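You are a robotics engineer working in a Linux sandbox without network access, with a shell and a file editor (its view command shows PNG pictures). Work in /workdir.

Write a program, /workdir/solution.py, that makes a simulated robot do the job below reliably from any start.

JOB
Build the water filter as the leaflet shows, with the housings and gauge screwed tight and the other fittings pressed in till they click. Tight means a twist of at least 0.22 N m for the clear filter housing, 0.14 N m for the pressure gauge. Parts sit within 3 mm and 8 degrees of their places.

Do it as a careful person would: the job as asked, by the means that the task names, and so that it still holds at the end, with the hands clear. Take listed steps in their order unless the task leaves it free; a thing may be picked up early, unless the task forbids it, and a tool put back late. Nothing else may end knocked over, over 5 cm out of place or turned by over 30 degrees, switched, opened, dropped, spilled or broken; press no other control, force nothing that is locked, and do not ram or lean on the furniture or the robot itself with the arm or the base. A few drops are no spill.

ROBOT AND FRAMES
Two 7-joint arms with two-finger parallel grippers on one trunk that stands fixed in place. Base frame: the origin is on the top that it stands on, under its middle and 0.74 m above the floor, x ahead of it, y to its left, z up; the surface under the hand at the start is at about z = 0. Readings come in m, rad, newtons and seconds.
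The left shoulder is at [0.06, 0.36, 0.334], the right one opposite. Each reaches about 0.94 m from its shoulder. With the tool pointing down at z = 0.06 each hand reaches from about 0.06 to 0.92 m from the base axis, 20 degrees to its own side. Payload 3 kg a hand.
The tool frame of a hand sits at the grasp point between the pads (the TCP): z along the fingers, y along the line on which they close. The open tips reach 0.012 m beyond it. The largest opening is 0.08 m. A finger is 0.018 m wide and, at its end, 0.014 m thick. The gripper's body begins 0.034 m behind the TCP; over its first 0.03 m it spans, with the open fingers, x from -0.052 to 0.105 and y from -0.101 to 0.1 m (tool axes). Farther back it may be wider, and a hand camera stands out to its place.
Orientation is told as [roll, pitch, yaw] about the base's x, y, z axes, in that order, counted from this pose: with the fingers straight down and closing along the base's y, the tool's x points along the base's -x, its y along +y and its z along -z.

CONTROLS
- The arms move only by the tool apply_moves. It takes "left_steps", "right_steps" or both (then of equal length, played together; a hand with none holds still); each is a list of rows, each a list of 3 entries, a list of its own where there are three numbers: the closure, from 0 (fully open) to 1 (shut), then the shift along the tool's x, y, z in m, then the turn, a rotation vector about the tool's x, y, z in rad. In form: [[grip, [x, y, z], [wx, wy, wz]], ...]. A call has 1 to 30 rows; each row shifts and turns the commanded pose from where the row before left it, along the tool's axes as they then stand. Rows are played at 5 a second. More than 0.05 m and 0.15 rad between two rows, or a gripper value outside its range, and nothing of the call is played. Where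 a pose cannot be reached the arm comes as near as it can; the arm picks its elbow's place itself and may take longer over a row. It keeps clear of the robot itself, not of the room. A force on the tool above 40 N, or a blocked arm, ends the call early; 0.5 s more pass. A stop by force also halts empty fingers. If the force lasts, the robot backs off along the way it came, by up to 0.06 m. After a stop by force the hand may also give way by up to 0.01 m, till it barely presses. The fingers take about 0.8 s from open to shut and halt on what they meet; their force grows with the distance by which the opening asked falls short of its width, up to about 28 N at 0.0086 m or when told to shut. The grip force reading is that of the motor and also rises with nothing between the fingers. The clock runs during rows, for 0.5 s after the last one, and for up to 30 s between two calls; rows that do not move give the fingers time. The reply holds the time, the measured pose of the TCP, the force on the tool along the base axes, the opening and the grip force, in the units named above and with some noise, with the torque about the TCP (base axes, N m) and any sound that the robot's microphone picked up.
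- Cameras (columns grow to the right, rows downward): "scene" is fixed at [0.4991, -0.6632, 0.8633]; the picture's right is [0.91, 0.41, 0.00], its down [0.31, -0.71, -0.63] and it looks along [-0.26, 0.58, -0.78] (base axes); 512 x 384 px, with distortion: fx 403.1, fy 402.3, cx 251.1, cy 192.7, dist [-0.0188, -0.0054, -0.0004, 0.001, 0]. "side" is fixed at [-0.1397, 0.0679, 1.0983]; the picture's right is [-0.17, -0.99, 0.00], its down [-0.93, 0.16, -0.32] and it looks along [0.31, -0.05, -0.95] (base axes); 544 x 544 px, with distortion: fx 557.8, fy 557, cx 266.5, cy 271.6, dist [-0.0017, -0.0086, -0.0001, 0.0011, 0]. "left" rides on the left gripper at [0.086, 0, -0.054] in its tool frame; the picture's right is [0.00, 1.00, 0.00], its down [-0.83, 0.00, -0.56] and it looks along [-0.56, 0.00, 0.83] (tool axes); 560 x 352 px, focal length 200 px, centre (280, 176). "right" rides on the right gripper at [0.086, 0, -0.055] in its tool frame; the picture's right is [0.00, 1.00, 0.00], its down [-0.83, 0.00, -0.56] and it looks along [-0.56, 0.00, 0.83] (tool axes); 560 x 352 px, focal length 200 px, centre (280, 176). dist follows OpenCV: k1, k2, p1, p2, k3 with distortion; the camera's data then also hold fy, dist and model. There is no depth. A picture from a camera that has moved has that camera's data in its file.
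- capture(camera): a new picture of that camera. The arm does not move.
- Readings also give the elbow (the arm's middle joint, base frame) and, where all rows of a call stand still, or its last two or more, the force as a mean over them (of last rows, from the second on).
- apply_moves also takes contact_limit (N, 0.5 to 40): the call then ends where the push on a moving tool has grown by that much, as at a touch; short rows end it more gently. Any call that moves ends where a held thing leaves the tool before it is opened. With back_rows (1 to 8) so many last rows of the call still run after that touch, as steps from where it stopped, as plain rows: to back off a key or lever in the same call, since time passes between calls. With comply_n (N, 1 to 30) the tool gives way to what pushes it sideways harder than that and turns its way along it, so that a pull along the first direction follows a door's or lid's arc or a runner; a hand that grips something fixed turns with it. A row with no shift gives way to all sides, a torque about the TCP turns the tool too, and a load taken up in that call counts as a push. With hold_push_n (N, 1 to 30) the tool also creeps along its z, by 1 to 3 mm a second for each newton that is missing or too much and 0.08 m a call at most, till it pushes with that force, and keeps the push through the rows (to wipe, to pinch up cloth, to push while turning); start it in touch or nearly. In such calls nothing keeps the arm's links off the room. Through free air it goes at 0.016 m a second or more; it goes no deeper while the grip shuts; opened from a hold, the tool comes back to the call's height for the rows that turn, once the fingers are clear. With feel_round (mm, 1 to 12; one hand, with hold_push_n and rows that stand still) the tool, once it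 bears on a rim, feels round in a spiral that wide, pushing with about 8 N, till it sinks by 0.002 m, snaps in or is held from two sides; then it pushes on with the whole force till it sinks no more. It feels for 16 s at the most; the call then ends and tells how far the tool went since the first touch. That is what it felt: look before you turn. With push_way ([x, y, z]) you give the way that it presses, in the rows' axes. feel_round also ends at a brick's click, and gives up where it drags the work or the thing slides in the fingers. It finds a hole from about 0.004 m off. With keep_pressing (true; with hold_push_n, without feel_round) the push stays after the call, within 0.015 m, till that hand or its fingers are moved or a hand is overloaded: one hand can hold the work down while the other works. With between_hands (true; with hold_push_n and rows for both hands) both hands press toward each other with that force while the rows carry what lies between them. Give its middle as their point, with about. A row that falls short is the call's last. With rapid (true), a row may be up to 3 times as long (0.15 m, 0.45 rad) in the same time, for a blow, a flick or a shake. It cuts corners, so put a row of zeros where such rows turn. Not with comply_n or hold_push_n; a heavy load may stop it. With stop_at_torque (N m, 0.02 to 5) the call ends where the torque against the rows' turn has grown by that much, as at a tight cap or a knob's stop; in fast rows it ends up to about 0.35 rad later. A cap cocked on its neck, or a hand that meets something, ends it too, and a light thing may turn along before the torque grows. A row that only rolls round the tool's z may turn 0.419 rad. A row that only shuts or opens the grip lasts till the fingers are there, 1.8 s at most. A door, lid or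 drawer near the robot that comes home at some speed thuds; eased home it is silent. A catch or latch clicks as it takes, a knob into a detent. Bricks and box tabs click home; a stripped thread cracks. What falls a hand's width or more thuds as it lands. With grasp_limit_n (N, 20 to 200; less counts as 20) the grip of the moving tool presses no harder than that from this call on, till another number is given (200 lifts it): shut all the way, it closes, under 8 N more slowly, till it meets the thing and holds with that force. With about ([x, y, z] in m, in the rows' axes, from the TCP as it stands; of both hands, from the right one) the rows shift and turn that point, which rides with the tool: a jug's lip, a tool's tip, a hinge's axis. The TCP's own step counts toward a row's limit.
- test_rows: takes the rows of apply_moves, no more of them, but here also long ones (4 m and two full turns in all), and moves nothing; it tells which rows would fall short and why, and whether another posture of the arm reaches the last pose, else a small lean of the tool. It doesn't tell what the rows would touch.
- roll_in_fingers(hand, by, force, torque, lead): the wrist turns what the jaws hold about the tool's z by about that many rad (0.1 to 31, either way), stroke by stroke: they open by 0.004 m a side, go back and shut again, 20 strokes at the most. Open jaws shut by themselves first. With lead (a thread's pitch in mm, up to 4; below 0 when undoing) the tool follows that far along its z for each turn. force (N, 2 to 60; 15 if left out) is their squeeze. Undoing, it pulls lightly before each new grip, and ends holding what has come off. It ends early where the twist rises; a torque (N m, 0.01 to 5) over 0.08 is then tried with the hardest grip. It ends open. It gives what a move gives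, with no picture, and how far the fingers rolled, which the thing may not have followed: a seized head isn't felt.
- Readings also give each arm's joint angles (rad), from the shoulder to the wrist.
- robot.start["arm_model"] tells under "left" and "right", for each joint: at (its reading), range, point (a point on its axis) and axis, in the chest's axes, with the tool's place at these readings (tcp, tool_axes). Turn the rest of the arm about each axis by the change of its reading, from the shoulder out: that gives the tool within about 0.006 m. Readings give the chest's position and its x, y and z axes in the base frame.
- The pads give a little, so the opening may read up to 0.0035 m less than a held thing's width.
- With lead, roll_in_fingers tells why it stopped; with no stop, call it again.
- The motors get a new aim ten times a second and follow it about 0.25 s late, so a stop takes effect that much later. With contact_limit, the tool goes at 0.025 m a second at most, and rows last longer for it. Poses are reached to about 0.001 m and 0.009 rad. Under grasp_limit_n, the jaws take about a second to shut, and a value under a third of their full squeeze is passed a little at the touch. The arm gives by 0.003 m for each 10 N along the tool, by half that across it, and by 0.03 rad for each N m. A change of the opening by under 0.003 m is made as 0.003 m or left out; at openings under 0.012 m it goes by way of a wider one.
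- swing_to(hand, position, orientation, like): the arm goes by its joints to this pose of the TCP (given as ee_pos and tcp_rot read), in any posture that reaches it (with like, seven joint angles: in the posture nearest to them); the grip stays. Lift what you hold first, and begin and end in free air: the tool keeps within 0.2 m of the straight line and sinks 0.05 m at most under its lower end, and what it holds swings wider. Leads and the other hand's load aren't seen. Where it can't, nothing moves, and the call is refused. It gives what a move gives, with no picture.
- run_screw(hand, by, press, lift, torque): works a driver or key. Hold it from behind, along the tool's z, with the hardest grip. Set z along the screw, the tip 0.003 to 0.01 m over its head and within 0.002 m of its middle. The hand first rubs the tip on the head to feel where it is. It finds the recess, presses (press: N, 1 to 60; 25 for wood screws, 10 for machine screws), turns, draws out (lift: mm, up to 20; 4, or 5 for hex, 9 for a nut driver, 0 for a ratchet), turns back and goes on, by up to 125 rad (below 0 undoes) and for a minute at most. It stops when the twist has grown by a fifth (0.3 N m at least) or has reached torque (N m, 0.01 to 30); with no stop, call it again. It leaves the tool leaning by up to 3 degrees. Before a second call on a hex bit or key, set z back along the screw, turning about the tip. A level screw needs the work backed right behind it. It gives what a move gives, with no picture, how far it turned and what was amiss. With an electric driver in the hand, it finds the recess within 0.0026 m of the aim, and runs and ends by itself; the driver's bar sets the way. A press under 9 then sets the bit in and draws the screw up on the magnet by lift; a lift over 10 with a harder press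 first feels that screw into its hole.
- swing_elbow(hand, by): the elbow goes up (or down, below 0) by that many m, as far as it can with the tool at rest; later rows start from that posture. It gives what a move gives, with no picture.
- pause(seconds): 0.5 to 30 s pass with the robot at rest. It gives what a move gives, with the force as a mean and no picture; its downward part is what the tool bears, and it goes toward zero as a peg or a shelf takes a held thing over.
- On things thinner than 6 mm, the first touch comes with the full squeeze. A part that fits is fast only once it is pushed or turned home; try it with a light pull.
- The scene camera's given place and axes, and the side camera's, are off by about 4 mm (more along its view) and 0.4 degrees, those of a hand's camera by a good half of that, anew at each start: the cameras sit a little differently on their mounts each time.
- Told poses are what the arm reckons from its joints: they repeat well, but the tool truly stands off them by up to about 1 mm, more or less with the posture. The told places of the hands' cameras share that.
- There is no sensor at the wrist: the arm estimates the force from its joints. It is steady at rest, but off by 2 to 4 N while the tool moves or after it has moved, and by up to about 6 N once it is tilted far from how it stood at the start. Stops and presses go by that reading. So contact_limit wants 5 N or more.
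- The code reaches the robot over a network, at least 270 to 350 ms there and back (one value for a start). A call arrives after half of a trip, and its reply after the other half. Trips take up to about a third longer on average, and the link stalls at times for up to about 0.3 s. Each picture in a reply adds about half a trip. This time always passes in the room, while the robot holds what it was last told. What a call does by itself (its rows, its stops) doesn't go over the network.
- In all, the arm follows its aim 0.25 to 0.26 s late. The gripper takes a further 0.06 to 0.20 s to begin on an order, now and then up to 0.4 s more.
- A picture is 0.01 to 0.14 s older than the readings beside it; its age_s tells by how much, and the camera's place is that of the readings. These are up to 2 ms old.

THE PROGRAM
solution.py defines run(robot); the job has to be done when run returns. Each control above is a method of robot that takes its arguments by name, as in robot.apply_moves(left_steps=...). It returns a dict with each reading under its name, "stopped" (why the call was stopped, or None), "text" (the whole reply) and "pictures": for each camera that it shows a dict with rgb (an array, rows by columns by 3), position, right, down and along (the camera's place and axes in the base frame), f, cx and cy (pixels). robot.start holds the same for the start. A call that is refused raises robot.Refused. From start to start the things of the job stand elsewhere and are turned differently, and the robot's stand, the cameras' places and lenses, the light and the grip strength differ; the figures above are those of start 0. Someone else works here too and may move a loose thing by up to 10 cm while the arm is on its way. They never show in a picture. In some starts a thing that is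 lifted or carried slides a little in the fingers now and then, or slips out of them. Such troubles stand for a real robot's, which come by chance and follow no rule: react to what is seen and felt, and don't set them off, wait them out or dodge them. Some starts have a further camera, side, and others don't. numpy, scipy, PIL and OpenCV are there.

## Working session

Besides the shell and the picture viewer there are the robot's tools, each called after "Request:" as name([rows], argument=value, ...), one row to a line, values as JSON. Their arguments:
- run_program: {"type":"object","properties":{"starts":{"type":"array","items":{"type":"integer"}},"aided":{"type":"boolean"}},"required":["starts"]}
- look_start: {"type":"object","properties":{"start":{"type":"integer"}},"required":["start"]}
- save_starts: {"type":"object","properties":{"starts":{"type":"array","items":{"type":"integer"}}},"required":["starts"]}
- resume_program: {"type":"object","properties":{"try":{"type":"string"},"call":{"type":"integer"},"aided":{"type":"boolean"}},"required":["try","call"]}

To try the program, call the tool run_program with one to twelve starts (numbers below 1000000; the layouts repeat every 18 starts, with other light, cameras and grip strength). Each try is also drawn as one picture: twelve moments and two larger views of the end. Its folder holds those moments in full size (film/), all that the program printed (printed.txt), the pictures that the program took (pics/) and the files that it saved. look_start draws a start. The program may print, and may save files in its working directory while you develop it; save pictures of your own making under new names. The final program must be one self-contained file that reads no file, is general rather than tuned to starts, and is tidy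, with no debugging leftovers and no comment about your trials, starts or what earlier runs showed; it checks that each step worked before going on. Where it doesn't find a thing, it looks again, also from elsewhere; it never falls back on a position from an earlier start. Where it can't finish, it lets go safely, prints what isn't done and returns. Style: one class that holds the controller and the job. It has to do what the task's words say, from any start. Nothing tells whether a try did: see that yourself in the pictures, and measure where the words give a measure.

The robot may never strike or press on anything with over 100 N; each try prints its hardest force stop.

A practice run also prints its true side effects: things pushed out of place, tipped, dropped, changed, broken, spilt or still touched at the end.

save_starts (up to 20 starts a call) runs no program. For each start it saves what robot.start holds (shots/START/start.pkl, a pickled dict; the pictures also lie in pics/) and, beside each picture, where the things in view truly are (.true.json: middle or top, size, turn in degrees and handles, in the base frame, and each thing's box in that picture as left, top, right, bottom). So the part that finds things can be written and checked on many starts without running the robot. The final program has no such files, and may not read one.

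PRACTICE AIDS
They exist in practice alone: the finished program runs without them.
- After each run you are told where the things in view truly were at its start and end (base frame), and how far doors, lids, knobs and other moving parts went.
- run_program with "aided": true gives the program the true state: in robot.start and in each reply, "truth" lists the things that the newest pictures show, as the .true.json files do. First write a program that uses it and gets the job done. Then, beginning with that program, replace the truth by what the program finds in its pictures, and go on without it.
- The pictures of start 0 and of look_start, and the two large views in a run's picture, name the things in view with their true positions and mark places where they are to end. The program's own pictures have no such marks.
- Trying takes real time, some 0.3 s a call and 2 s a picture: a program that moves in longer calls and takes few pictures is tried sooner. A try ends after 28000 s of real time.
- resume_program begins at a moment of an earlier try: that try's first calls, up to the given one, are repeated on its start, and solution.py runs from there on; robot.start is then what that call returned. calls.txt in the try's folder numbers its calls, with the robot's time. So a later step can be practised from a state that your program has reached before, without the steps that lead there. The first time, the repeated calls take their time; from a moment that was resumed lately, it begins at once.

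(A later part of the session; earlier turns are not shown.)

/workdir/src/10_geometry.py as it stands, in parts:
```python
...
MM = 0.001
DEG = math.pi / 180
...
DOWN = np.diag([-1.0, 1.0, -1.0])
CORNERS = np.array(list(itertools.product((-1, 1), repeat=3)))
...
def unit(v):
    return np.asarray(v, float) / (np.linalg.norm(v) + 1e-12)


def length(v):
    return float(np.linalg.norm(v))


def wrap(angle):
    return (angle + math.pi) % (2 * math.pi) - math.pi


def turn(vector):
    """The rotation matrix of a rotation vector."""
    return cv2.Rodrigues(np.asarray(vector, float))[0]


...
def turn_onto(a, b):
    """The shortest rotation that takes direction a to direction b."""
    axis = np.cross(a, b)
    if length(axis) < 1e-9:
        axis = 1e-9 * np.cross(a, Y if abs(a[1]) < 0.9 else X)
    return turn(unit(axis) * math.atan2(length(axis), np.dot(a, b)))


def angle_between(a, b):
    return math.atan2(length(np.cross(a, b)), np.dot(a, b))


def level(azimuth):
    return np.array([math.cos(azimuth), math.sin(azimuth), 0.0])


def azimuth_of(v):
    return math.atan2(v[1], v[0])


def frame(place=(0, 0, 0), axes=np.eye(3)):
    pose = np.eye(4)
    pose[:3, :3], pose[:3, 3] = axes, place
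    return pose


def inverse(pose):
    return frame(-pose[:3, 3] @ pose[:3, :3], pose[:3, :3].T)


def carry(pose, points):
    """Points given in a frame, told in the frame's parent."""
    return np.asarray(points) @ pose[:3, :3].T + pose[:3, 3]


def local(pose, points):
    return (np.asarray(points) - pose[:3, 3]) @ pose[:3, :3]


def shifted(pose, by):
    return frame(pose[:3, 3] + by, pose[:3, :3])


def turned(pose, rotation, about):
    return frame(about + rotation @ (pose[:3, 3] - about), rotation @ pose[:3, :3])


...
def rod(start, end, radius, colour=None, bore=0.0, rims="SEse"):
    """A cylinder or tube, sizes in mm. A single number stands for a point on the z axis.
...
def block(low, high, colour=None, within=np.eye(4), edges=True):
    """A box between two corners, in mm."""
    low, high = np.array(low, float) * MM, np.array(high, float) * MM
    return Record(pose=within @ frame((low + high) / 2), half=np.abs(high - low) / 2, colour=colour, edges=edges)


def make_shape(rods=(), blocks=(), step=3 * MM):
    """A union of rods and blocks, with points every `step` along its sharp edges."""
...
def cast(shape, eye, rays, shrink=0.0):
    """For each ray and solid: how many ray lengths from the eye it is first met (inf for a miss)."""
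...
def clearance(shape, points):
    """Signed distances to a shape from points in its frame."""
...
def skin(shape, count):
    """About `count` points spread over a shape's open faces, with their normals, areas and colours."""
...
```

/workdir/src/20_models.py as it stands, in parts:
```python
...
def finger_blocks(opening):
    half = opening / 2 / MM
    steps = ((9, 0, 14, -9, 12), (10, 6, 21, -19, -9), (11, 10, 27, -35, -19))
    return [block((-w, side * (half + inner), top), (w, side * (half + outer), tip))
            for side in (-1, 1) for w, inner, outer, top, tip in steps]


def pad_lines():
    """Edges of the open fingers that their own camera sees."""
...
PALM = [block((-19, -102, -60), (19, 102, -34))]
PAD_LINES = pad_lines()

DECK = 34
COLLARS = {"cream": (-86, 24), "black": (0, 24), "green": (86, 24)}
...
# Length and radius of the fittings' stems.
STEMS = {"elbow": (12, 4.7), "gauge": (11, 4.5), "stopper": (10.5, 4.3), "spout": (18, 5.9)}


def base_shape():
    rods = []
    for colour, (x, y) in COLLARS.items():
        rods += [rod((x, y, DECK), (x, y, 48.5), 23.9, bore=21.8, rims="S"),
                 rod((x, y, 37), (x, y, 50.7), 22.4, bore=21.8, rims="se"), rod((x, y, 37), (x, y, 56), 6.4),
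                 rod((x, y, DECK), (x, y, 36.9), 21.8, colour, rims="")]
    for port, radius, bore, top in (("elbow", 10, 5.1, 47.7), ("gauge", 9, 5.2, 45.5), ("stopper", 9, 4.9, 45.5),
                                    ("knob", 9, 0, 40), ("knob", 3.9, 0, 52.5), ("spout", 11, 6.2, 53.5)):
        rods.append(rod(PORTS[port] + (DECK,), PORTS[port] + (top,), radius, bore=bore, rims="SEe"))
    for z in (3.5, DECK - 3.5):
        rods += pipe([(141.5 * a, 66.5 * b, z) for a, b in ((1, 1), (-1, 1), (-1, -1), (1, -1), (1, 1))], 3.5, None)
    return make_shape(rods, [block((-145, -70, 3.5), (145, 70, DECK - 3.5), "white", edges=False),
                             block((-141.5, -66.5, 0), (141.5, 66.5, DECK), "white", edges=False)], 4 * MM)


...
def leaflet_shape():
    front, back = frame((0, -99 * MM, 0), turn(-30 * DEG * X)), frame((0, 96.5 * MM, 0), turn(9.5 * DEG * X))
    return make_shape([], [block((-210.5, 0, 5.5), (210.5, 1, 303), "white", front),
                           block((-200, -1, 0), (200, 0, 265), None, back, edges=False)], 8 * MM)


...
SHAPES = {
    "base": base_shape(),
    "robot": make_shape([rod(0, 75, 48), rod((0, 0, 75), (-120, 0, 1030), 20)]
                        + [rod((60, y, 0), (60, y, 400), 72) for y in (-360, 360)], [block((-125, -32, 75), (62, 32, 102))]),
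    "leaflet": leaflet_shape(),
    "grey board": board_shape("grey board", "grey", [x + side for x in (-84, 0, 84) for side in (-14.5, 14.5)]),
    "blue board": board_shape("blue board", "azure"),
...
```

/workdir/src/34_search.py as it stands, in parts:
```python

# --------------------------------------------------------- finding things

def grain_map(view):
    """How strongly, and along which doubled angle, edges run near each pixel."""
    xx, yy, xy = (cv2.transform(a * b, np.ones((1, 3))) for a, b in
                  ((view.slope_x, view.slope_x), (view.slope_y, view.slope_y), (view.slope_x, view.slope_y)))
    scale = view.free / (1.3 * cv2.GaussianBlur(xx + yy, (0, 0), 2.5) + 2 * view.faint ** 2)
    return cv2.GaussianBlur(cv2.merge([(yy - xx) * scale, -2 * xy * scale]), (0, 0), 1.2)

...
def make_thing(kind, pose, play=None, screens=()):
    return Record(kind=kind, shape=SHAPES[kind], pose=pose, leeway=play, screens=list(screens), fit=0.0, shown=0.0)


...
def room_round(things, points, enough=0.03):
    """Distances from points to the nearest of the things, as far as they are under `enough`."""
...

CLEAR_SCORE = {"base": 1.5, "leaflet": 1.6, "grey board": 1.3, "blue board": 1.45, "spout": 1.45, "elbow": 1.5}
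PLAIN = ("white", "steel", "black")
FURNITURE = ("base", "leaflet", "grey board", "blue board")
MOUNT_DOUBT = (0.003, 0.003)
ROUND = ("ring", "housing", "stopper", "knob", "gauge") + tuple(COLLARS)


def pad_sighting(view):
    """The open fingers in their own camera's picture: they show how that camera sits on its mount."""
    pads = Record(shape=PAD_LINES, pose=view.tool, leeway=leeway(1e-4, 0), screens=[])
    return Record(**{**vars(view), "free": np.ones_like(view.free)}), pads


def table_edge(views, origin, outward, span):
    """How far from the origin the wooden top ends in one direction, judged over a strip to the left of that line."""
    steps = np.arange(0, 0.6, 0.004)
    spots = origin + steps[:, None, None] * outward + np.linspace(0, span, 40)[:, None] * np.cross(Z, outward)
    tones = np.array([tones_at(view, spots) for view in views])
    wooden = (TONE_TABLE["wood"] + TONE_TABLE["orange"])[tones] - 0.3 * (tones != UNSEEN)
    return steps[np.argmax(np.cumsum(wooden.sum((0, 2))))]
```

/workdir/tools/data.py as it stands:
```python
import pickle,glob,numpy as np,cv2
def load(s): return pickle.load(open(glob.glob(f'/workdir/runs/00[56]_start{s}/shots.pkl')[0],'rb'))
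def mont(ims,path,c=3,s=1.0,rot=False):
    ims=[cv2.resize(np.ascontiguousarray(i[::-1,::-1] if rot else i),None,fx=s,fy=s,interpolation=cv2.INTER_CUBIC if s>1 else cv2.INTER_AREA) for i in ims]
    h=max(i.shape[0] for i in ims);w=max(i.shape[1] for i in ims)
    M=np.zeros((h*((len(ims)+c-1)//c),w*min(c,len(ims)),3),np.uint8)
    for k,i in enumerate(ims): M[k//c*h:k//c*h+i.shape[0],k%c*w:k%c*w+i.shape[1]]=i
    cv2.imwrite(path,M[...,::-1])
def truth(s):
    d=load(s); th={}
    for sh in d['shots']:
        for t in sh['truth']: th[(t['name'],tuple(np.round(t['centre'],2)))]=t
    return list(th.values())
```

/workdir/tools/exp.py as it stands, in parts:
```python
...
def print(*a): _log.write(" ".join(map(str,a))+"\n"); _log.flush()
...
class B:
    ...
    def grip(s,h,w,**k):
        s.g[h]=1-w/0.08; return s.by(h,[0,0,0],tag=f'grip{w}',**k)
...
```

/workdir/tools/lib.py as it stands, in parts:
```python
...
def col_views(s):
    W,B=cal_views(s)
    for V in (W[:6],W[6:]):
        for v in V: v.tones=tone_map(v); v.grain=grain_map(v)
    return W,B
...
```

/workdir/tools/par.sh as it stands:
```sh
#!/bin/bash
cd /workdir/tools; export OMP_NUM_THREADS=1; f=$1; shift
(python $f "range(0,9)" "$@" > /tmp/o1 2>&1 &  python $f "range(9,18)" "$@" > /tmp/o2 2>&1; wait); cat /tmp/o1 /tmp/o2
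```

View /workdir/view/a.png

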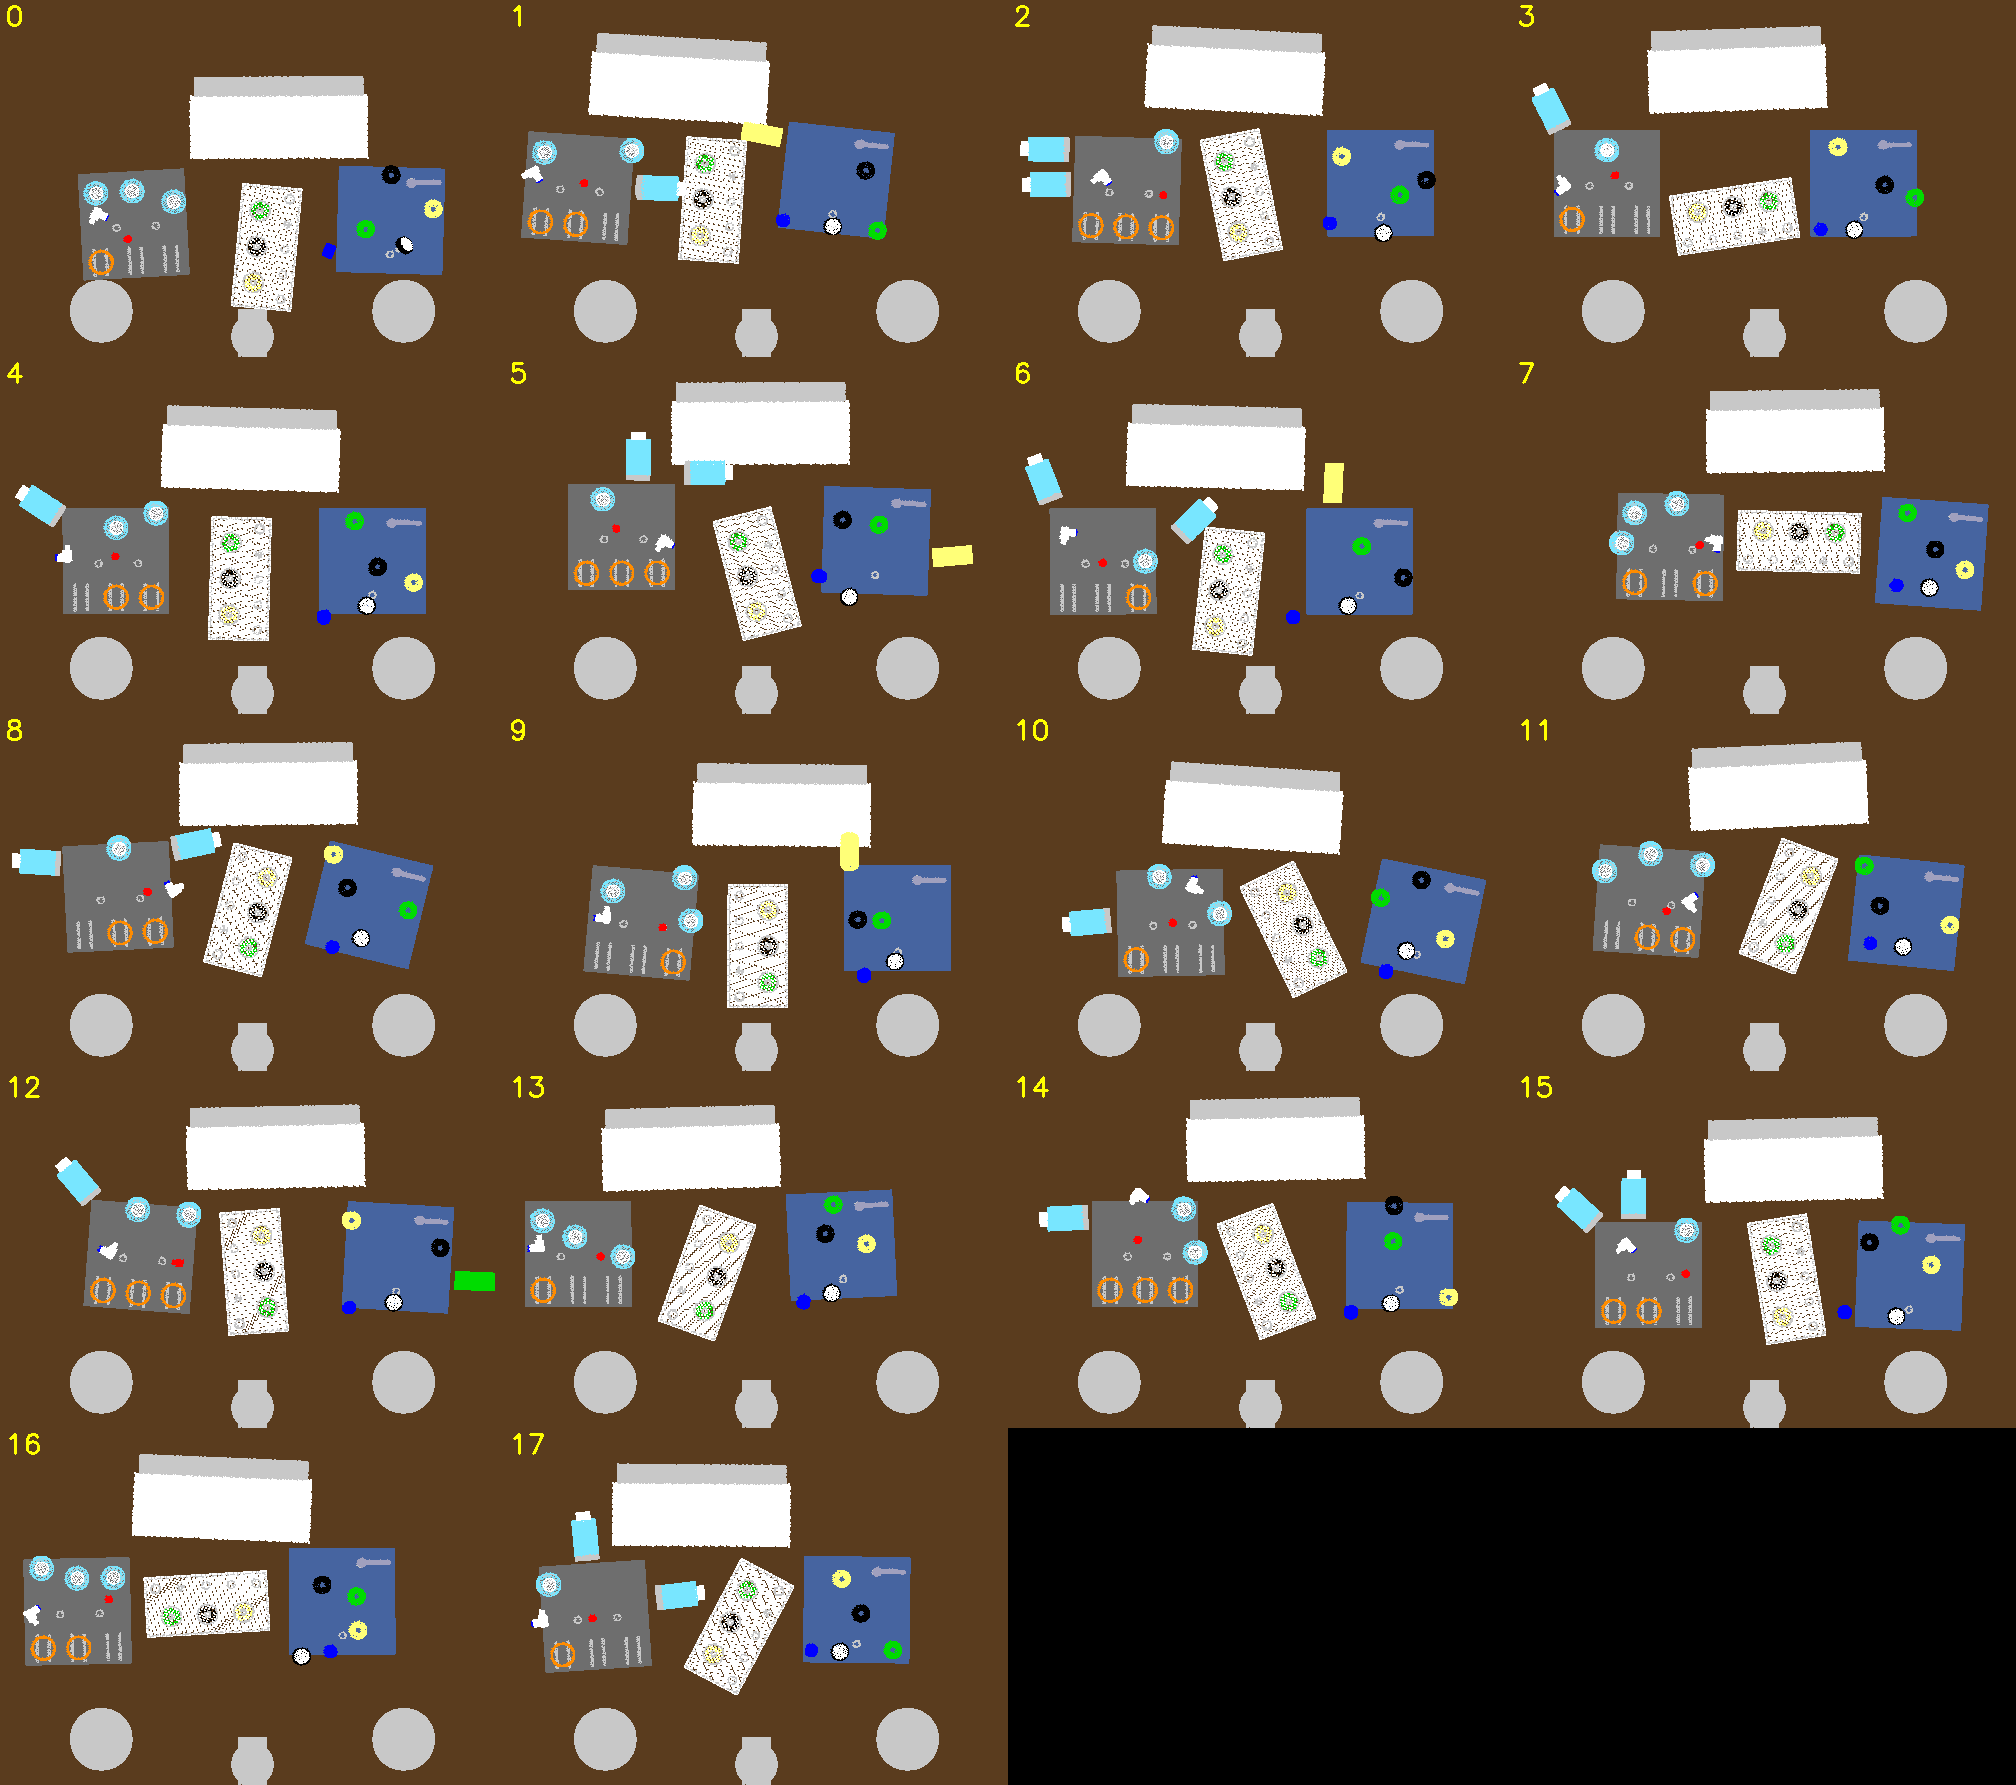

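```bash
cd /workdir && cat > src/40_arm.py <<'EOF'


# ------------------------------------------------------------- kinematics

EASY_POSTURE = np.array([0, 0.1, 0, 2.3, 0, 0.7, 0])
TIGHTEST_ELBOW = 2.93


def make_chain(model, chest):
    """The fixed steps between an arm's joints, each of which turns about its own z."""
    steps, before = [], inverse(chest)
    for point, axis, at in zip(model["point"], model["axis"], model["at"]):
        joint = frame(point, turn_onto(Z, unit(axis)))
        steps.append(inverse(before) @ joint @ frame(axes=turn(-at * Z)))
        before = joint
    tool = frame(model["tcp"], Rotation.from_matrix(np.transpose(model["tool_axes"])).as_matrix())
    low, high = np.transpose(model["range"]) + [[0.1], [-0.1]]
    low[3], high[3] = 0.85, TIGHTEST_ELBOW
    return Record(steps=steps, tip=inverse(before) @ tool, low=low, high=high, shoulder=(steps[0] @ steps[1])[:3, 3])


def joint_frames(chain, postures):
    """For each posture, the frames of the seven joints and of the tool."""
    postures = np.atleast_2d(postures)
    spins = np.tile(np.eye(4), postures.shape + (1, 1))
    spins[..., 0, 0] = spins[..., 1, 1] = np.cos(postures)
    spins[..., 1, 0] = np.sin(postures)
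    spins[..., 0, 1] = -spins[..., 1, 0]
    frames = [chain.steps[0] @ spins[:, 0]]
    for k in range(1, 7):
        frames.append(frames[-1] @ chain.steps[k] @ spins[:, k])
    return np.stack(frames + [frames[-1] @ chain.tip], 1)


def follow(chain, postures, goals, rounds=3, ease=0.0):
    """The postures that reach the goals by the least joint motion, as the arm's own control does; nan if none.

    With `ease`, the elbow also settles toward standing upright over the line from shoulder to wrist.
    """
    postures = np.array(postures, float, ndmin=2)
    live = np.isfinite(postures).all(1)
    angles, goals = postures[live], np.reshape(goals, (-1, 4, 4))[live]
    for left in range(rounds * live.any(), 0, -1):
        frames = joint_frames(chain, angles)
        axes, tool = frames[:, :7, :3, 2], frames[:, 7]
        rates = np.concatenate([np.cross(axes, tool[:, None, :3, 3] - frames[:, :7, :3, 3]), axes], 2)
        spin = Rotation.from_matrix(goals[:, :3, :3] @ tool[:, :3, :3].transpose(0, 2, 1)).as_rotvec()
        error = np.hstack([goals[:, :3, 3] - tool[:, :3, 3], spin])
        drift = -ease * (left > 2) * angles * (0, 0, 1, 0, 0, 0, 0)
        wanted = error - np.einsum("nji,nj->ni", rates, drift)
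        push = np.linalg.solve(rates.transpose(0, 2, 1) @ rates + 1e-5 * np.eye(6), wanted[..., None])
        step = drift + (rates @ push)[..., 0]
        size = np.abs(step).max(1, keepdims=True)
        angles = angles + step / np.maximum(1, size / 0.5)
        reached = (size[:, 0] < 0.02) & np.all((chain.low - 0.03 < angles) & (angles < chain.high + 0.03), 1)
        postures[live] = np.where(reached[:, None], angles, np.nan)
    return postures


def postures_for(chain, goals, bend=1, swivel=0.0):
    """Postures that reach the goals with the wrist bent one way (1) or the other (-1); nan if none."""
    def aim(joint, have, want):
        frames = joint_frames(chain, postures)
        axis = frames[:, joint, :3, 2]
        have, want = np.cross(axis, have(frames)), np.cross(axis, want)
        postures[:, joint] += np.arctan2(np.sum(np.cross(have, want) * axis, 1), np.sum(have * want, 1))

    folds = np.linspace(3.0, 0.5, 26)
    spans = joint_frames(chain, np.outer(folds, np.eye(7)[3]))[:, 4, :3, 3] - chain.shoulder
    wrist = goals[:, :3, 3] - 0.207 * goals[:, :3, 2] - chain.shoulder
    postures = np.tile(EASY_POSTURE * (1, 1, 1, 1, 1, bend, 1) + swivel * np.eye(7)[2], (len(goals), 1))
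    offset = -0.088 * wrist * (1, 1, 0) / np.linalg.norm(wrist[:, :2], axis=1, keepdims=True)
    for _ in range(2):
        postures[:, 3] = np.interp(np.linalg.norm(wrist + offset, axis=1), np.linalg.norm(spans, axis=1), folds)
        for joint in (0, 1):
            aim(joint, lambda frames: frames[:, 4, :3, 3] - chain.shoulder, wrist + offset)
        for joint in (4, 5) if bend > 0 else (5,):
            aim(joint, lambda frames: frames[:, 7, :3, 2], goals[:, :3, 2])
        frames = joint_frames(chain, postures)
        offset = frames[:, 4, :3, 3] - frames[:, 7, :3, 3] + 0.207 * frames[:, 7, :3, 2]
    aim(6, lambda frames: frames[:, 7, :3, 0], goals[:, :3, 0])
    middle = (chain.low + chain.high) / 2
    return follow(chain, wrap(postures - middle) + middle, goals, 7, ease=float(not swivel))


def posture_costs(chain, postures):
    """How awkward postures are; inf beyond the joints' ranges."""
    spare = np.minimum(postures - chain.low, chain.high - postures)
    costs = np.sum(np.exp(-spare.clip(0) / (0.2, 0.2, 0.2, 0.06, 0.3, 0.12, 0.2)), 1) + 0.15 * postures[:, 4] ** 2
    return np.where(np.all(spare > 0, 1), costs + 0.8 * postures[:, 2] ** 2, np.inf)


ARM_RADII = np.array([80, 85, 75, 70, 65, 55, 55, 60]) * MM


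def arm_balls(frames):
    """Centres of balls that cover an arm from the upper arm to the last joint."""
    upper, elbow, wrist, tool = (frames[:, k, :3, 3] for k in (2, 3, 4, 7))
    forearm, side, pointing = (frames[:, k, :3, 2] for k in (4, 5, 7))
    back = forearm * np.sign(np.sum(forearm * (elbow - wrist), 1, keepdims=True))
    return np.stack([upper, elbow, wrist + 0.27 * back, wrist + 0.14 * back, wrist, wrist + 0.07 * side,
                     wrist - 0.07 * side, tool - 0.207 * pointing], 1)


def arm_thing(chain, posture):
    """An arm at rest as an obstacle for the other one, with the berth that the robot keeps round it."""
    frames = joint_frames(chain, posture)[0]
    joints = [chain.shoulder * (1, 1, 0), *frames[[1, 2, 3, 4], :3, 3], carry(frames[7], -0.207 * Z), frames[6, :3, 3]]
    links = [rod((a + 0.07 * unit(a - b)) / MM, (b + 0.07 * unit(b - a)) / MM, 115, rims="")
             for a, b in zip(joints, joints[1:])]
    hand = block((-75, -125, -130), (135, 125, 35), within=frames[7], edges=False)
    return Record(kind="arm", shape=make_shape(links, [hand], 1.0), pose=np.eye(4))
EOF
cat > src/42_plan.py <<'EOF'


# ------------------------------------------------------ room for the hand

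CELL, MAP_LOW, MAP_SIZE = 1.5 * MM, np.array([-0.15, -0.85]), np.array([720, 1160])
# Margins of the fingers and of the hand's body, in cells, and what it costs to have less.
MARGINS = (((1, np.inf), (2, 1.5), (4, 0.5)), ((4, np.inf), (7, 2.0), (10, 0.8)))


def shell(rods, blocks, step, count):
    shape = make_shape(rods, blocks, step)
    return np.float32(np.vstack([shape.points[clearance(shape, shape.points) > -MM], skin(shape, count).points]))


HAND_POINTS = shell([rod(-110, -94, 32), rod(-175, -110, 44), rod((0, 0, -125), (-62, -62, -125), 16),
                     rod((30, 0, -96), (85, 0, -75), 9)],
                    [block((-20, -102, -105), (20, 102, -34)), block((-52, -16, -80), (-20, 16, -43)),
                     block((77, -15, -85), (112, 15, -48))], 8 * MM, 330)
FINGER_POINTS = shell([], finger_blocks(0.002), 4 * MM, 120)
FINGER_SIDES = np.float32(np.sign(FINGER_POINTS) * Y)


def cells_of(points):
    return np.int32((points[..., :2] - np.float32(MAP_LOW)) / np.float32(CELL) + 0.5).clip(0, MAP_SIZE - 1)


@functools.lru_cache(120)
def top_view(kind, pose_bytes):
    """The window of the map that a thing covers, and the heights of its top there."""
    shape, pose = SHAPES[kind], np.frombuffer(pose_bytes).reshape(4, 4)
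    corners = cells_of(carry(pose, shape.middle + CORNERS * shape.half))
    window = tuple(slice(low, high + 1) for low, high in zip(corners.min(0), corners.max(0)))
    spots = np.moveaxis(np.mgrid[window], 0, -1) * CELL + MAP_LOW
    eye = np.append(spots.mean((0, 1)) + 0.1, 1000)
    rays = np.pad(spots.reshape(-1, 2), ((0, 0), (0, 1))) - eye
    depth = cast(shape, local(pose, eye), rays @ pose[:3, :3]).min(1).reshape(spots.shape[:2])
    return window, np.float32(eye[2] * (1 - np.minimum(depth, 1)))


def relief(things, widest=10):
    """Height maps of the things, widened by 0, 1, 2 ... cells."""
    maps = [np.zeros(MAP_SIZE, np.float32)]
    for thing in things:
        window, heights = top_view(thing.kind, thing.pose.tobytes())
        maps[0][window] = np.maximum(maps[0][window], heights)
    for k in range(widest):
        maps.append(cv2.dilate(maps[-1], cv2.getStructuringElement((cv2.MORPH_CROSS, cv2.MORPH_RECT)[k % 2], (3, 3))))
    return maps


def headroom(maps, poses, points):
    """For each height map and pose, how far the lowest of the points stays above the map."""
    room = np.empty((len(maps), len(poses)))
    for first in range(0, len(poses), 200):
        some = np.float32(poses[first:first + 200])
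        x, y, z = (some[:, :3, :3] @ np.float32(points.T) + some[:, :3, 3:]).transpose(1, 0, 2)
        row, column = (np.int32((value - float(low)) / CELL + 0.5).clip(0, size - 1)
                       for value, low, size in zip((x, y), MAP_LOW, MAP_SIZE))
        index = row * MAP_SIZE[1] + column
        room[:, first:first + 200] = [(z - heights.take(index)).min(1) for heights in maps]
    return room


def finger_points(opening):
    return FINGER_POINTS + FINGER_SIDES * (opening / 2 - MM)


def crowding(maps, tools, points, margins, above):
    """What it costs that the points have little room when the tool comes straight down to each pose."""
    cells, prices = np.transpose(margins)
    room = headroom([maps[int(k)] for k in cells], tools, points)
    return np.where(room < np.reshape(above(cells), (-1, 1)), prices[:, None], 0).sum(0)


def hand_costs(maps, own, tools, grip):
    """For each tool pose at a part, what the hand's place costs and how wide the fingers may open there."""
    costs = (np.arccos(np.clip(-tools[:, 2, 2], -1, 1)) / (45 * DEG)) ** 2 + 30 * tools[:, 2, 1] ** 2
    costs[(tools[:, 2, 2] > 0.1) | (np.abs(tools[:, 2, 1]) > 0.5)] = np.inf
    openings, live = np.zeros(len(tools)), np.isfinite(costs)
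    costs[live] += crowding(maps, tools[live], HAND_POINTS, MARGINS[1], lambda cells: 0.7 * CELL * cells)
    live = np.isfinite(costs)
    costs[live] += crowding(own, tools[live], HAND_POINTS, [(2, np.inf)], lambda cells: 0.003)
    costs[live] += crowding(maps, tools[live], finger_points(grip.width), MARGINS[0][:1], lambda cells: 0.0004)
    live = np.isfinite(costs)
    widths, tries = grip.width + 2 * MM * np.array(grip.gaps), []
    for rank, points in enumerate(map(finger_points, widths)):
        tries.append(0.6 * rank + crowding(maps, tools[live], points, MARGINS[0], lambda cells: 0.0004)
                     + crowding(own, tools[live], points, MARGINS[0][:1], lambda cells: 0.0004))
    costs[live] += np.min(tries, 0)
    openings[live] = widths[np.argmin(tries, 0)]
    return costs, openings


def arm_room(chain, postures, things, idle):
    """How far the arm stays from the things, and arm and hand from the idle arm."""
    frames = joint_frames(chain, postures)
    balls = arm_balls(frames)
    room = room_round(things + [idle], balls.reshape(-1, 3), 0.13).reshape(balls.shape[:2])
    room = np.minimum(room, balls[..., 2]) - ARM_RADII
    hand = frames[:, 7, :3] @ np.array([(0, -0.09, -0.07, 1), (0, 0.09, -0.07, 1), (0.1, 0, -0.07, 1)]).T
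    hand_room = room_round([idle], hand.transpose(0, 2, 1).reshape(-1, 3), 0.06).reshape(-1, 3) - 0.01
    return np.minimum(room.min(1), hand_room.min(1))


def reach_costs(chain, tools, rise, things, idle, styles=((1, 0), (-1, 0))):
    """What it costs the arm to come down by `rise` to each tool pose, and its posture there."""
    tries = []
    for style in styles:
        postures = rung = postures_for(chain, tools, *style)
        costs = np.zeros(len(tools))
        for height in np.linspace(0, rise, 3):
            rung = follow(chain, rung, frame(height * Z) @ tools) if height else rung
            here = posture_costs(chain, rung)
            live = np.isfinite(here)
            room = arm_room(chain, rung[live], things, idle)
            here[live] += np.where(room > 0, 1.5 * np.exp(-np.abs(room) / 0.015), np.inf)
            costs = np.maximum(costs, here)
        tries.append((costs, postures))
    costs, postures = map(np.array, zip(*tries))
    best = costs.argmin(0), np.arange(len(tools))
    return costs[best], postures[best]


# ------------------------------------------------------------------ grips

def hold(width, tips, cost=0.0, beyond=None, aside=0, spins=(0,), lean=90, gaps=(9, 4)):
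    """A way to hold a part, in mm and degrees: the fingertips come down to the height `tips` of the upright
    part and pass its axis by at most `beyond`; the hand may lean by up to `lean` about the line of closing."""
    return Record(width=width, tips=tips, cost=cost, beyond=beyond, aside=aside, spins=spins, lean=lean, gaps=gaps)


HOLDS = {
    "ring": [hold(3.6, tips, cost, aside=side * 26.5, lean=45, gaps=(5, 3.2))
             for tips, cost in ((-2.5, 0), (0.7, 1.0)) for side in (-1, 1)],
    **{colour: [hold(40.2, 66), hold(40.2, 76, 0.4), hold(40.2, 40, 0.3)] for colour in COLLARS},
    "housing": [hold(30.8, 96.5), hold(54.6, 73, 0.3), hold(54.6, 50, 0.3)],
    "elbow": [hold(37.1, tips, cost, beyond, side * -9.45, (side * 90,), 135)
              for tips, beyond, cost in ((18, None, 0), (18, 7.5, 0.2), (22, 6, 0.6)) for side in (-1, 1)]
    + [hold(18.2, 18, 0.3, spins=(0, 180))],
    "gauge": [hold(39.5, 16, lean=120), hold(39.5, 21, 0.5)],
    "stopper": [hold(15.2, 12.5), hold(15.2, 12.5, 0.4, 5.5, lean=135), hold(15.2, 15.5, 0.8)],
    "knob": [hold(29, 2.5), hold(29, 2.5, 0.3, 11, lean=120), hold(29, 8, 0.8)],
    "spout": [hold(9.3, tips, cost, spins=(0, 180)) for tips, cost in ((121, 0), (100, 0), (70, 0))]
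    + [hold(9.3, tips, 0.8, spins=(-30, 30, 150, 210)) for tips in (100, 70)] + [hold(19.6, 21, spins=(0, 180))],
}


@functools.lru_cache(None)
def grips_of(kind):
    """All the poses of the tool in a part's frame at which it may be held."""
    grips = []
    for way in HOLDS[kind]:
        for spin, lean in itertools.product(way.spins, np.arange(-way.lean, way.lean + 1, 15) * DEG):
            sine, cosine = abs(math.sin(lean)), math.cos(lean)
            depth, span = 9 * sine + max(12 * cosine, -9 * cosine), 12 * sine + 9 * abs(cosine)
            back = max(0, span - (way.beyond or span))
            if kind == "ring" and lean:
                bite = 2.5 - way.tips
                back = 12 * sine - 9 * cosine + (min(18 * cosine, bite * cosine / sine) - bite * sine / cosine) / 2
            place = np.array([back * np.sign(lean), way.aside, way.tips + depth]) * MM
            pose = frame(axes=turn(spin * DEG * Z)) @ frame(place, turn(lean * Y) @ DOWN)
            eye = carry(pose, CAMERA_PLACE)
            blind = length(eye[:2]) < 0.045 and kind != "ring" or kind == "spout" and eye[0] > 3 * abs(eye[1])
            grips.append(Record(pose=pose, width=way.width * MM, gaps=way.gaps, tips=way.tips * MM,
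                                cost=way.cost + 1.2 * blind))
    return grips


def alike_poses(kind, pose, flips=True):
    """The poses at which a part looks the same, the first of them with its y axis level."""
    if kind not in ROUND:
        return pose[None]
    slope = pose[2, :2] if length(pose[2, :2]) > 0.1 else pose[0, :2]
    poses = [pose @ frame(axes=turn((azimuth_of(slope) + k * 15 * DEG) * Z)) for k in range(24)]
    if flips and kind in TWO_ENDED:
        poses += [pose @ turned(np.eye(4), turn(math.pi * Y), SHAPES[kind].middle) for pose in poses]
    return np.array(poses)
EOF
python - <<'EOF'
p='/workdir/src/20_models.py'; s=open(p).read()
s=s.replace('''PAD_LINES = pad_lines()
''','''PAD_LINES = pad_lines()
CAMERA_PLACE = np.array([86, 0, -54]) * MM
''')
s=s.replace('''    "leaflet": leaflet_shape(),
''','''    "berth": make_shape([rod((60, y, 40), (60, y, 430), 108) for y in (-360, 360)]),
    "walls": make_shape([], [block((0, -1700, 0), (150, 150, 1500)), block((-1200, 0, 0), (150, 150, 1500))], 1.0),
    "leaflet": leaflet_shape(),
''')
s=s.replace('''def base_shape():''','''FURNITURE = ("base", "leaflet", "grey board", "blue board")
TWO_ENDED = ("ring", *COLLARS)
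ROUND = ("housing", "stopper", "knob", "gauge", *TWO_ENDED)


def base_shape():''').replace('''(18, 5.9)}


FURN''','''(18, 5.9)}
FURN''')
open(p,'w').write(s)
p='/workdir/src/34_search.py'; s=open(p).read()
i=s.index('CLEAR_SCORE = {'); j=s.index('def pad_sighting')
s=s[:i]+s[j:]
s=s.replace('''finding things

''','''finding things

CLEAR_SCORE = {"base": 1.5, "leaflet": 1.6, "grey board": 1.3, "blue board": 1.45, "spout": 1.45, "elbow": 1.5}
PLAIN = ("white", "steel", "black")
MOUNT_DOUBT = (0.003, 0.003)


''',1)
open(p,'w').write(s)
EOF
cat > tools/t_ik.py <<'EOF'
from lib import *
import time
np.set_printoptions(suppress=True,precision=2,linewidth=200)
st=load(0)['start']; chest=frame(st['chest position'],np.transpose(st['chest axes']))
for h in ('left','right'):
    ch=make_chain(st['arm_model'][h],chest); print(ch.shoulder)
    d=np.random.default_rng(0); q=d.uniform(ch.low,ch.high,(40000,7)); q[:,2]=0; q[:,0]*=.4
    T=joint_frames(ch,q)[:,7]; k=(T[:,2,3]>0)&(T[:,2,3]<.3)&(T[:,2,2]<0)&(T[:,0,3]>.15)&(q[:,1]>-1); q=q[k];T=T[k]
    t=time.time(); a=postures_for(ch,T,1); b=postures_for(ch,T,-1); print(len(T),time.time()-t,np.isfinite(a[:,0]).mean(),np.isfinite(b[:,0]).mean(),(np.isfinite(a[:,0])|np.isfinite(b[:,0])).mean(),np.nanstd(a[:,2]))
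    print(q[~(np.isfinite(a[:,0])|np.isfinite(b[:,0]))][:6])
print(len(HAND_POINTS),len(FINGER_POINTS),{k:len(grips_of(k)) for k in HOLDS})
EOF
cd tools; OMP_NUM_THREADS=1 python t_ik.py
```

```text
[0.06 0.36 0.33]
4022 0.32108616828918457 0.9408254599701641 0.7304823470909995 0.9639482844356042 0.1168668737022668
[[ 0.98  0.57  0.    1.85  1.85  0.01  0.78]
 [-0.79 -0.34  0.    2.77  2.29 -0.44 -1.63]
 [ 0.89 -0.31  0.    2.91  2.17 -0.19 -3.13]
 [ 0.44 -0.28  0.    2.86 -1.04 -0.15  0.74]
 [-0.23 -0.08  0.    2.87 -2.14 -0.37 -2.51]
 [ 0.26 -0.28  0.    2.85  2.25 -0.02 -0.77]]
[ 0.06 -0.36  0.33]
4025 0.3216853141784668 0.9401242236024845 0.7304347826086957 0.9634782608695652 0.11632197256280649
[[ 0.98  0.57  0.    1.85  1.85  0.01  0.78]
 [-0.79 -0.34  0.    2.77  2.29 -0.44 -1.63]
 [ 0.89 -0.31  0.    2.91  2.17 -0.19 -3.13]
 [ 0.44 -0.28  0.    2.86 -1.04 -0.15  0.74]
 [-0.23 -0.08  0.    2.87 -2.14 -0.37 -2.51]
 [ 0.26 -0.28  0.    2.85  2.25 -0.02 -0.77]]
636 384 {'ring': 28, 'cream': 39, 'black': 39, 'green': 39, 'housing': 39, 'elbow': 140, 'gauge': 30, 'stopper': 45, 'knob': 43, 'spout': 208}
```

```bash
cd /workdir && cat >> src/42_plan.py <<'EOF'


# ------------------------------------------------------------------ plans

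def best_stances(scene, kind, poses, grips, rise):
    """For each arm and each of the numbered grips, the easiest stance at a part that lies at any of the poses.

    The scene holds the arms that may be used, the other things with their maps, and stances that have failed.
    """
    own = relief([make_thing(kind, poses[0])], 2)
    stances = []
    for number, grip in grips.items():
        tools = poses @ grip.pose
        costs, openings = hand_costs(scene.maps, own, tools, grip)
        stances += [Record(grip=grip, number=number, part=poses[k], tool=tools[k], opening=openings[k], cost=costs[k])
                    for k in np.flatnonzero(np.isfinite(costs))]
    best = {}
    for arm in scene.arms * bool(stances):
        tools = np.array([stance.tool for stance in stances])
        costs, postures = reach_costs(arm.chain, tools, rise, scene.things, arm.idle_twin, scene.styles)
        for tool in arm.failures:
            near = np.linalg.norm(tools[:, :3, 3] - tool[:3, 3], axis=1) < 0.02
            costs += near * 12 * np.exp(-np.sum((tools - tool)[:, :3, :3] ** 2, (1, 2)) / 0.3)
        for stance, cost, posture in zip(stances, costs, postures):
            key = arm.name, stance.number
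            if stance.cost + cost < (best[key].cost if key in best else np.inf):
                best[key] = Record(**{**vars(stance), "cost": stance.cost + cost}, arm=arm, posture=posture, rise=rise)
    return best


def best_move(takes, puts):
    """The easiest pair of stances that share an arm and a grip, or None."""
    moves = [Record(take=takes[key], put=put, cost=takes[key].cost + put.cost + put.grip.cost)
             for key, put in puts.items() if key in takes]
    return min(moves, key=lambda move: move.cost, default=None)
EOF
cat > tools/t_plan.py <<'EOF'
import sys,time
from lib import *
np.set_printoptions(suppress=True,precision=2,linewidth=200)
PARK=np.array([-0.25,-0.6,0,2.35,0,1.25,0])
SEAT={'ring':(55,55),'cream':(37,56),'black':(37,56),'green':(37,56),'housing':(45.4,129),'elbow':(35.7,47.7),'gauge':(40,45.5),'stopper':(35,45.5),'knob':(40.5,52.5),'spout':(35.5,53.5)}
import os
if not os.path.exists('/workdir/view/walls.pkl'):
    o={}
    for s in range(18):
        W,_=col_views(s); wy=0.4+table_edge(W[3:6],np.array([.55,.4,0]),Y,.35); o[s]=(0.45+table_edge(W[3:6],np.array([.45,wy-.17,0]),X,.15),wy)
    pickle.dump(o,open('/workdir/view/walls.pkl','wb'))
WALLS=pickle.load(open('/workdir/view/walls.pkl','rb'))
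def setup(s):
    st=load(s)['start']; chest=frame(st['chest position'],np.transpose(st['chest axes']))
    arms=[Record(name=h,chain=make_chain(st['arm_model'][h],chest),failures=[]) for h in ('left','right')]
    for a,b in (arms,arms[::-1]): a.idle_twin=arm_thing(b.chain,PARK)
    T=[make_thing(k,p) for k,p in pickle.load(open(f'/workdir/view/found{s}.pkl','rb'))]
    return arms,T+[make_thing('robot',np.eye(4)),make_thing('walls',frame((*WALLS[s],0)))]
def tilt(t): return round(angle_between(t[:3,2],-Z)/DEG)
if __name__=='__main__':
  for s in eval(sys.argv[1]):
    arms,T=setup(s); base=T[0]; t0=time.time(); line=''
    jobs=[('ring',c) for c in COLLARS.values()]+list(COLLARS.items())+[('housing',c) for c in COLLARS.values()]+list(PORTS.items())
    for kind,xy in jobs:
        seat=base.pose@frame(np.array((*xy,SEAT[kind][0]))*MM,turn(Z*math.pi*(kind=='elbow'))); opts=[]
        for part in [t for t in T if t.kind==kind and not hasattr(t,'done')]:
            O=[t for t in T if t is not part]; G=dict(enumerate(grips_of(kind)))
            sc=Record(arms=arms,things=O,maps=relief(O+[make_thing('berth',np.eye(4))]),styles=((1,0),(-1,0))+((1,.6),(1,-.6),(-1,.6),(-1,-.6))*(len(sys.argv)>2))
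            a=best_stances(sc,kind,alike_poses(kind,part.pose),G,0.07); b=best_stances(sc,kind,alike_poses(kind,seat,False),G,0.04+(SEAT[kind][1]-SEAT[kind][0])*MM)
            opts.append((best_move(a,b),part,min([x.cost for x in a.values()]+[99]),min([x.cost for x in b.values()]+[99])))
        m,part,ca,cb=min(opts,key=lambda o:o[0].cost if o[0] else 99)
        line+=f" {kind[:2]}:{m.take.arm.name[0].upper()}{tilt(m.take.tool)}/{tilt(m.put.tool)}={m.cost:.0f}" if m else f" {kind[:2]}:XXX({ca:.0f},{cb:.0f})"
        if m and m.cost>6: line+=f'({ca:.0f},{cb:.0f})'
        part.pose=shifted(seat,-Z*{'ring':.021,'housing':.0074,'gauge':.0037}.get(kind,0)); part.done=1
    print(s,f'{time.time()-t0:.0f}s',line,flush=True)
EOF
cd tools; OMP_NUM_THREADS=1 python t_plan.py "[7]" && ./par.sh t_plan.py
```

```text
7 5s  ri:R28/30=3 ri:R30/30=3 ri:R29/30=4 cr:R30/30=2 bl:R15/15=1 gr:R15/15=0 ho:R0/0=0 ho:L1/0=0 ho:L15/15=1 el:XXX(99,1) ga:L29/30=3 st:L28/30=3 kn:L29/30=3 sp:R12/15=2
0 4s  ri:R32/30=3 ri:R30/30=4 ri:XXX(99,2) cr:R60/60=4 bl:R15/15=0 gr:L15/15=1 ho:R15/15=0 ho:L15/15=1 ho:L30/30=1 el:XXX(99,1) ga:XXX(99,1) st:R31/30=3 kn:XXX(3,1) sp:R20/15=2
1 4s  ri:L31/30=3 ri:R31/30=3 ri:L31/30=4 cr:L30/60=3 bl:L15/15=0 gr:L15/15=1 ho:R15/15=1 ho:L14/15=0 ho:XXX(1,0) el:XXX(99,0) ga:L30/30=1 st:L28/30=2 kn:L28/30=3 sp:L12/15=0
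2 4s  ri:R31/30=3 ri:R1/0=3 ri:R32/30=4 cr:R1/0=0 bl:R15/15=1 gr:L15/15=1 ho:R1/0=0 ho:L30/60=4 ho:L30/60=3 el:XXX(99,0) ga:L29/30=1 st:L27/30=2 kn:L28/30=2 sp:R4/0=0
3 4s  ri:R32/30=3 ri:R32/30=3 ri:L32/30=3 cr:R1/0=0 bl:R15/15=1 gr:L30/30=1 ho:L15/15=1 ho:L16/75=4 ho:XXX(99,0) el:XXX(1,1) ga:R28/30=2 st:L43/45=4 kn:L27/30=3 sp:L12/15=1
4 4s  ri:R32/30=3 ri:R31/30=4 ri:L46/45=5 cr:L30/30=3 bl:L15/15=0 gr:L0/0=0 ho:R0/0=0 ho:L15/15=0 ho:L31/60=3 el:XXX(1,99) ga:L29/30=2 st:L29/30=2 kn:L3/30=1 sp:R4/0=1
5 5s  ri:R30/30=3 ri:R31/30=3 ri:R31/30=4 cr:R44/45=2 bl:L0/0=0 gr:L15/15=0 ho:L1/0=0 ho:XXX(99,0) ho:XXX(99,0) el:XXX(0,0) ga:L29/30=1 st:L27/30=2 kn:L2/30=1 sp:R4/0=0
6 4s  ri:L46/45=4 ri:R17/15=6(2,2) ri:L46/45=8(4,2) cr:L0/90=5 bl:L30/30=3 gr:L15/15=0 ho:R14/15=0 ho:L22/75=6 ho:XXX(99,0) el:XXX(99,99) ga:L28/30=1 st:L30/30=2 kn:L27/30=3 sp:R3/0=1
7 5s  ri:R28/30=3 ri:R30/30=3 ri:R29/30=4 cr:R30/30=2 bl:R15/15=1 gr:R15/15=0 ho:R0/0=0 ho:L1/0=0 ho:L15/15=1 el:XXX(99,1) ga:L29/30=3 st:L28/30=3 kn:L29/30=3 sp:R12/15=2
8 4s  ri:R30/30=3 ri:R31/30=3 ri:R31/30=4 cr:R1/0=0 bl:L0/0=0 gr:L30/30=1 ho:L1/0=0 ho:L16/75=4 ho:XXX(99,0) el:XXX(0,3) ga:L28/30=1 st:L27/30=2 kn:L26/30=2 sp:R4/0=1
9 5s  ri:R29/30=4 ri:R17/15=5 ri:R46/45=9(5,2) cr:L16/60=3 bl:L0/0=0 gr:L15/15=0 ho:R1/0=0 ho:L1/0=0 ho:L15/15=0 el:XXX(99,0) ga:R57/60=5 st:R29/30=2 kn:L10/30=7(2,1) sp:R3/0=1
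10 4s  ri:R14/15=3 ri:R32/30=3 ri:R31/30=4 cr:R30/30=2 bl:R15/15=0 gr:L15/15=1 ho:R2/0=0 ho:L0/0=0 ho:L22/75=8(3,0) el:XXX(99,0) ga:L29/30=3 st:R29/30=3 kn:XXX(99,1) sp:R11/15=2
11 5s  ri:R31/30=3 ri:R32/30=3 ri:R31/30=3 cr:R30/30=2 bl:L15/15=0 gr:L0/0=0 ho:L0/0=0 ho:L0/0=0 ho:L1/0=0 el:XXX(99,3) ga:L28/30=2 st:R27/30=2 kn:L28/30=3 sp:R4/0=1
12 5s  ri:R31/30=3 ri:R31/30=3 ri:R31/30=3 cr:L0/0=0 bl:R30/30=3 gr:R44/45=3 ho:L2/0=0 ho:L0/0=0 ho:L30/60=3 el:XXX(99,0) ga:L29/30=2 st:L39/45=8(0,1) kn:L11/15=3 sp:R3/0=0
13 5s  ri:L32/30=3 ri:R29/30=5 ri:L44/45=6 cr:L15/15=0 bl:R0/0=0 gr:R0/0=0 ho:L1/0=0 ho:L15/15=0 ho:L30/30=1 el:XXX(99,1) ga:L25/30=1 st:R31/30=2 kn:R16/30=4 sp:R3/0=0
14 4s  ri:R31/30=3 ri:R31/30=3 ri:R29/30=4 cr:R30/30=2 bl:R0/0=0 gr:R15/15=1 ho:R1/0=0 ho:L0/0=0 ho:L31/60=4 el:XXX(99,0) ga:L29/30=2 st:L29/30=3 kn:L6/30=3 sp:R3/0=0
15 5s  ri:R31/30=3 ri:R32/30=3 ri:L46/45=5 cr:L30/30=2 bl:R15/15=0 gr:R0/0=0 ho:L1/0=0 ho:L30/60=2 ho:L16/75=4 el:XXX(99,0) ga:L28/30=5 st:L29/30=2 kn:L27/30=3 sp:R4/0=1
16 5s  ri:R31/30=3 ri:L31/30=3 ri:L31/30=4 cr:L14/15=0 bl:R0/0=0 gr:R0/0=0 ho:L1/0=0 ho:L1/0=0 ho:L15/15=0 el:XXX(99,0) ga:L30/30=2 st:L28/30=2 kn:L28/30=1 sp:R3/0=1
17 4s  ri:R31/30=3 ri:R31/30=3 ri:L32/30=4 cr:R0/0=0 bl:L15/15=0 gr:L30/30=1 ho:L14/15=0 ho:L22/75=10(0,0) ho:XXX(99,0) el:XXX(99,0) ga:L28/30=2 st:L42/45=3 kn:R25/30=2 sp:R3/0=0
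```

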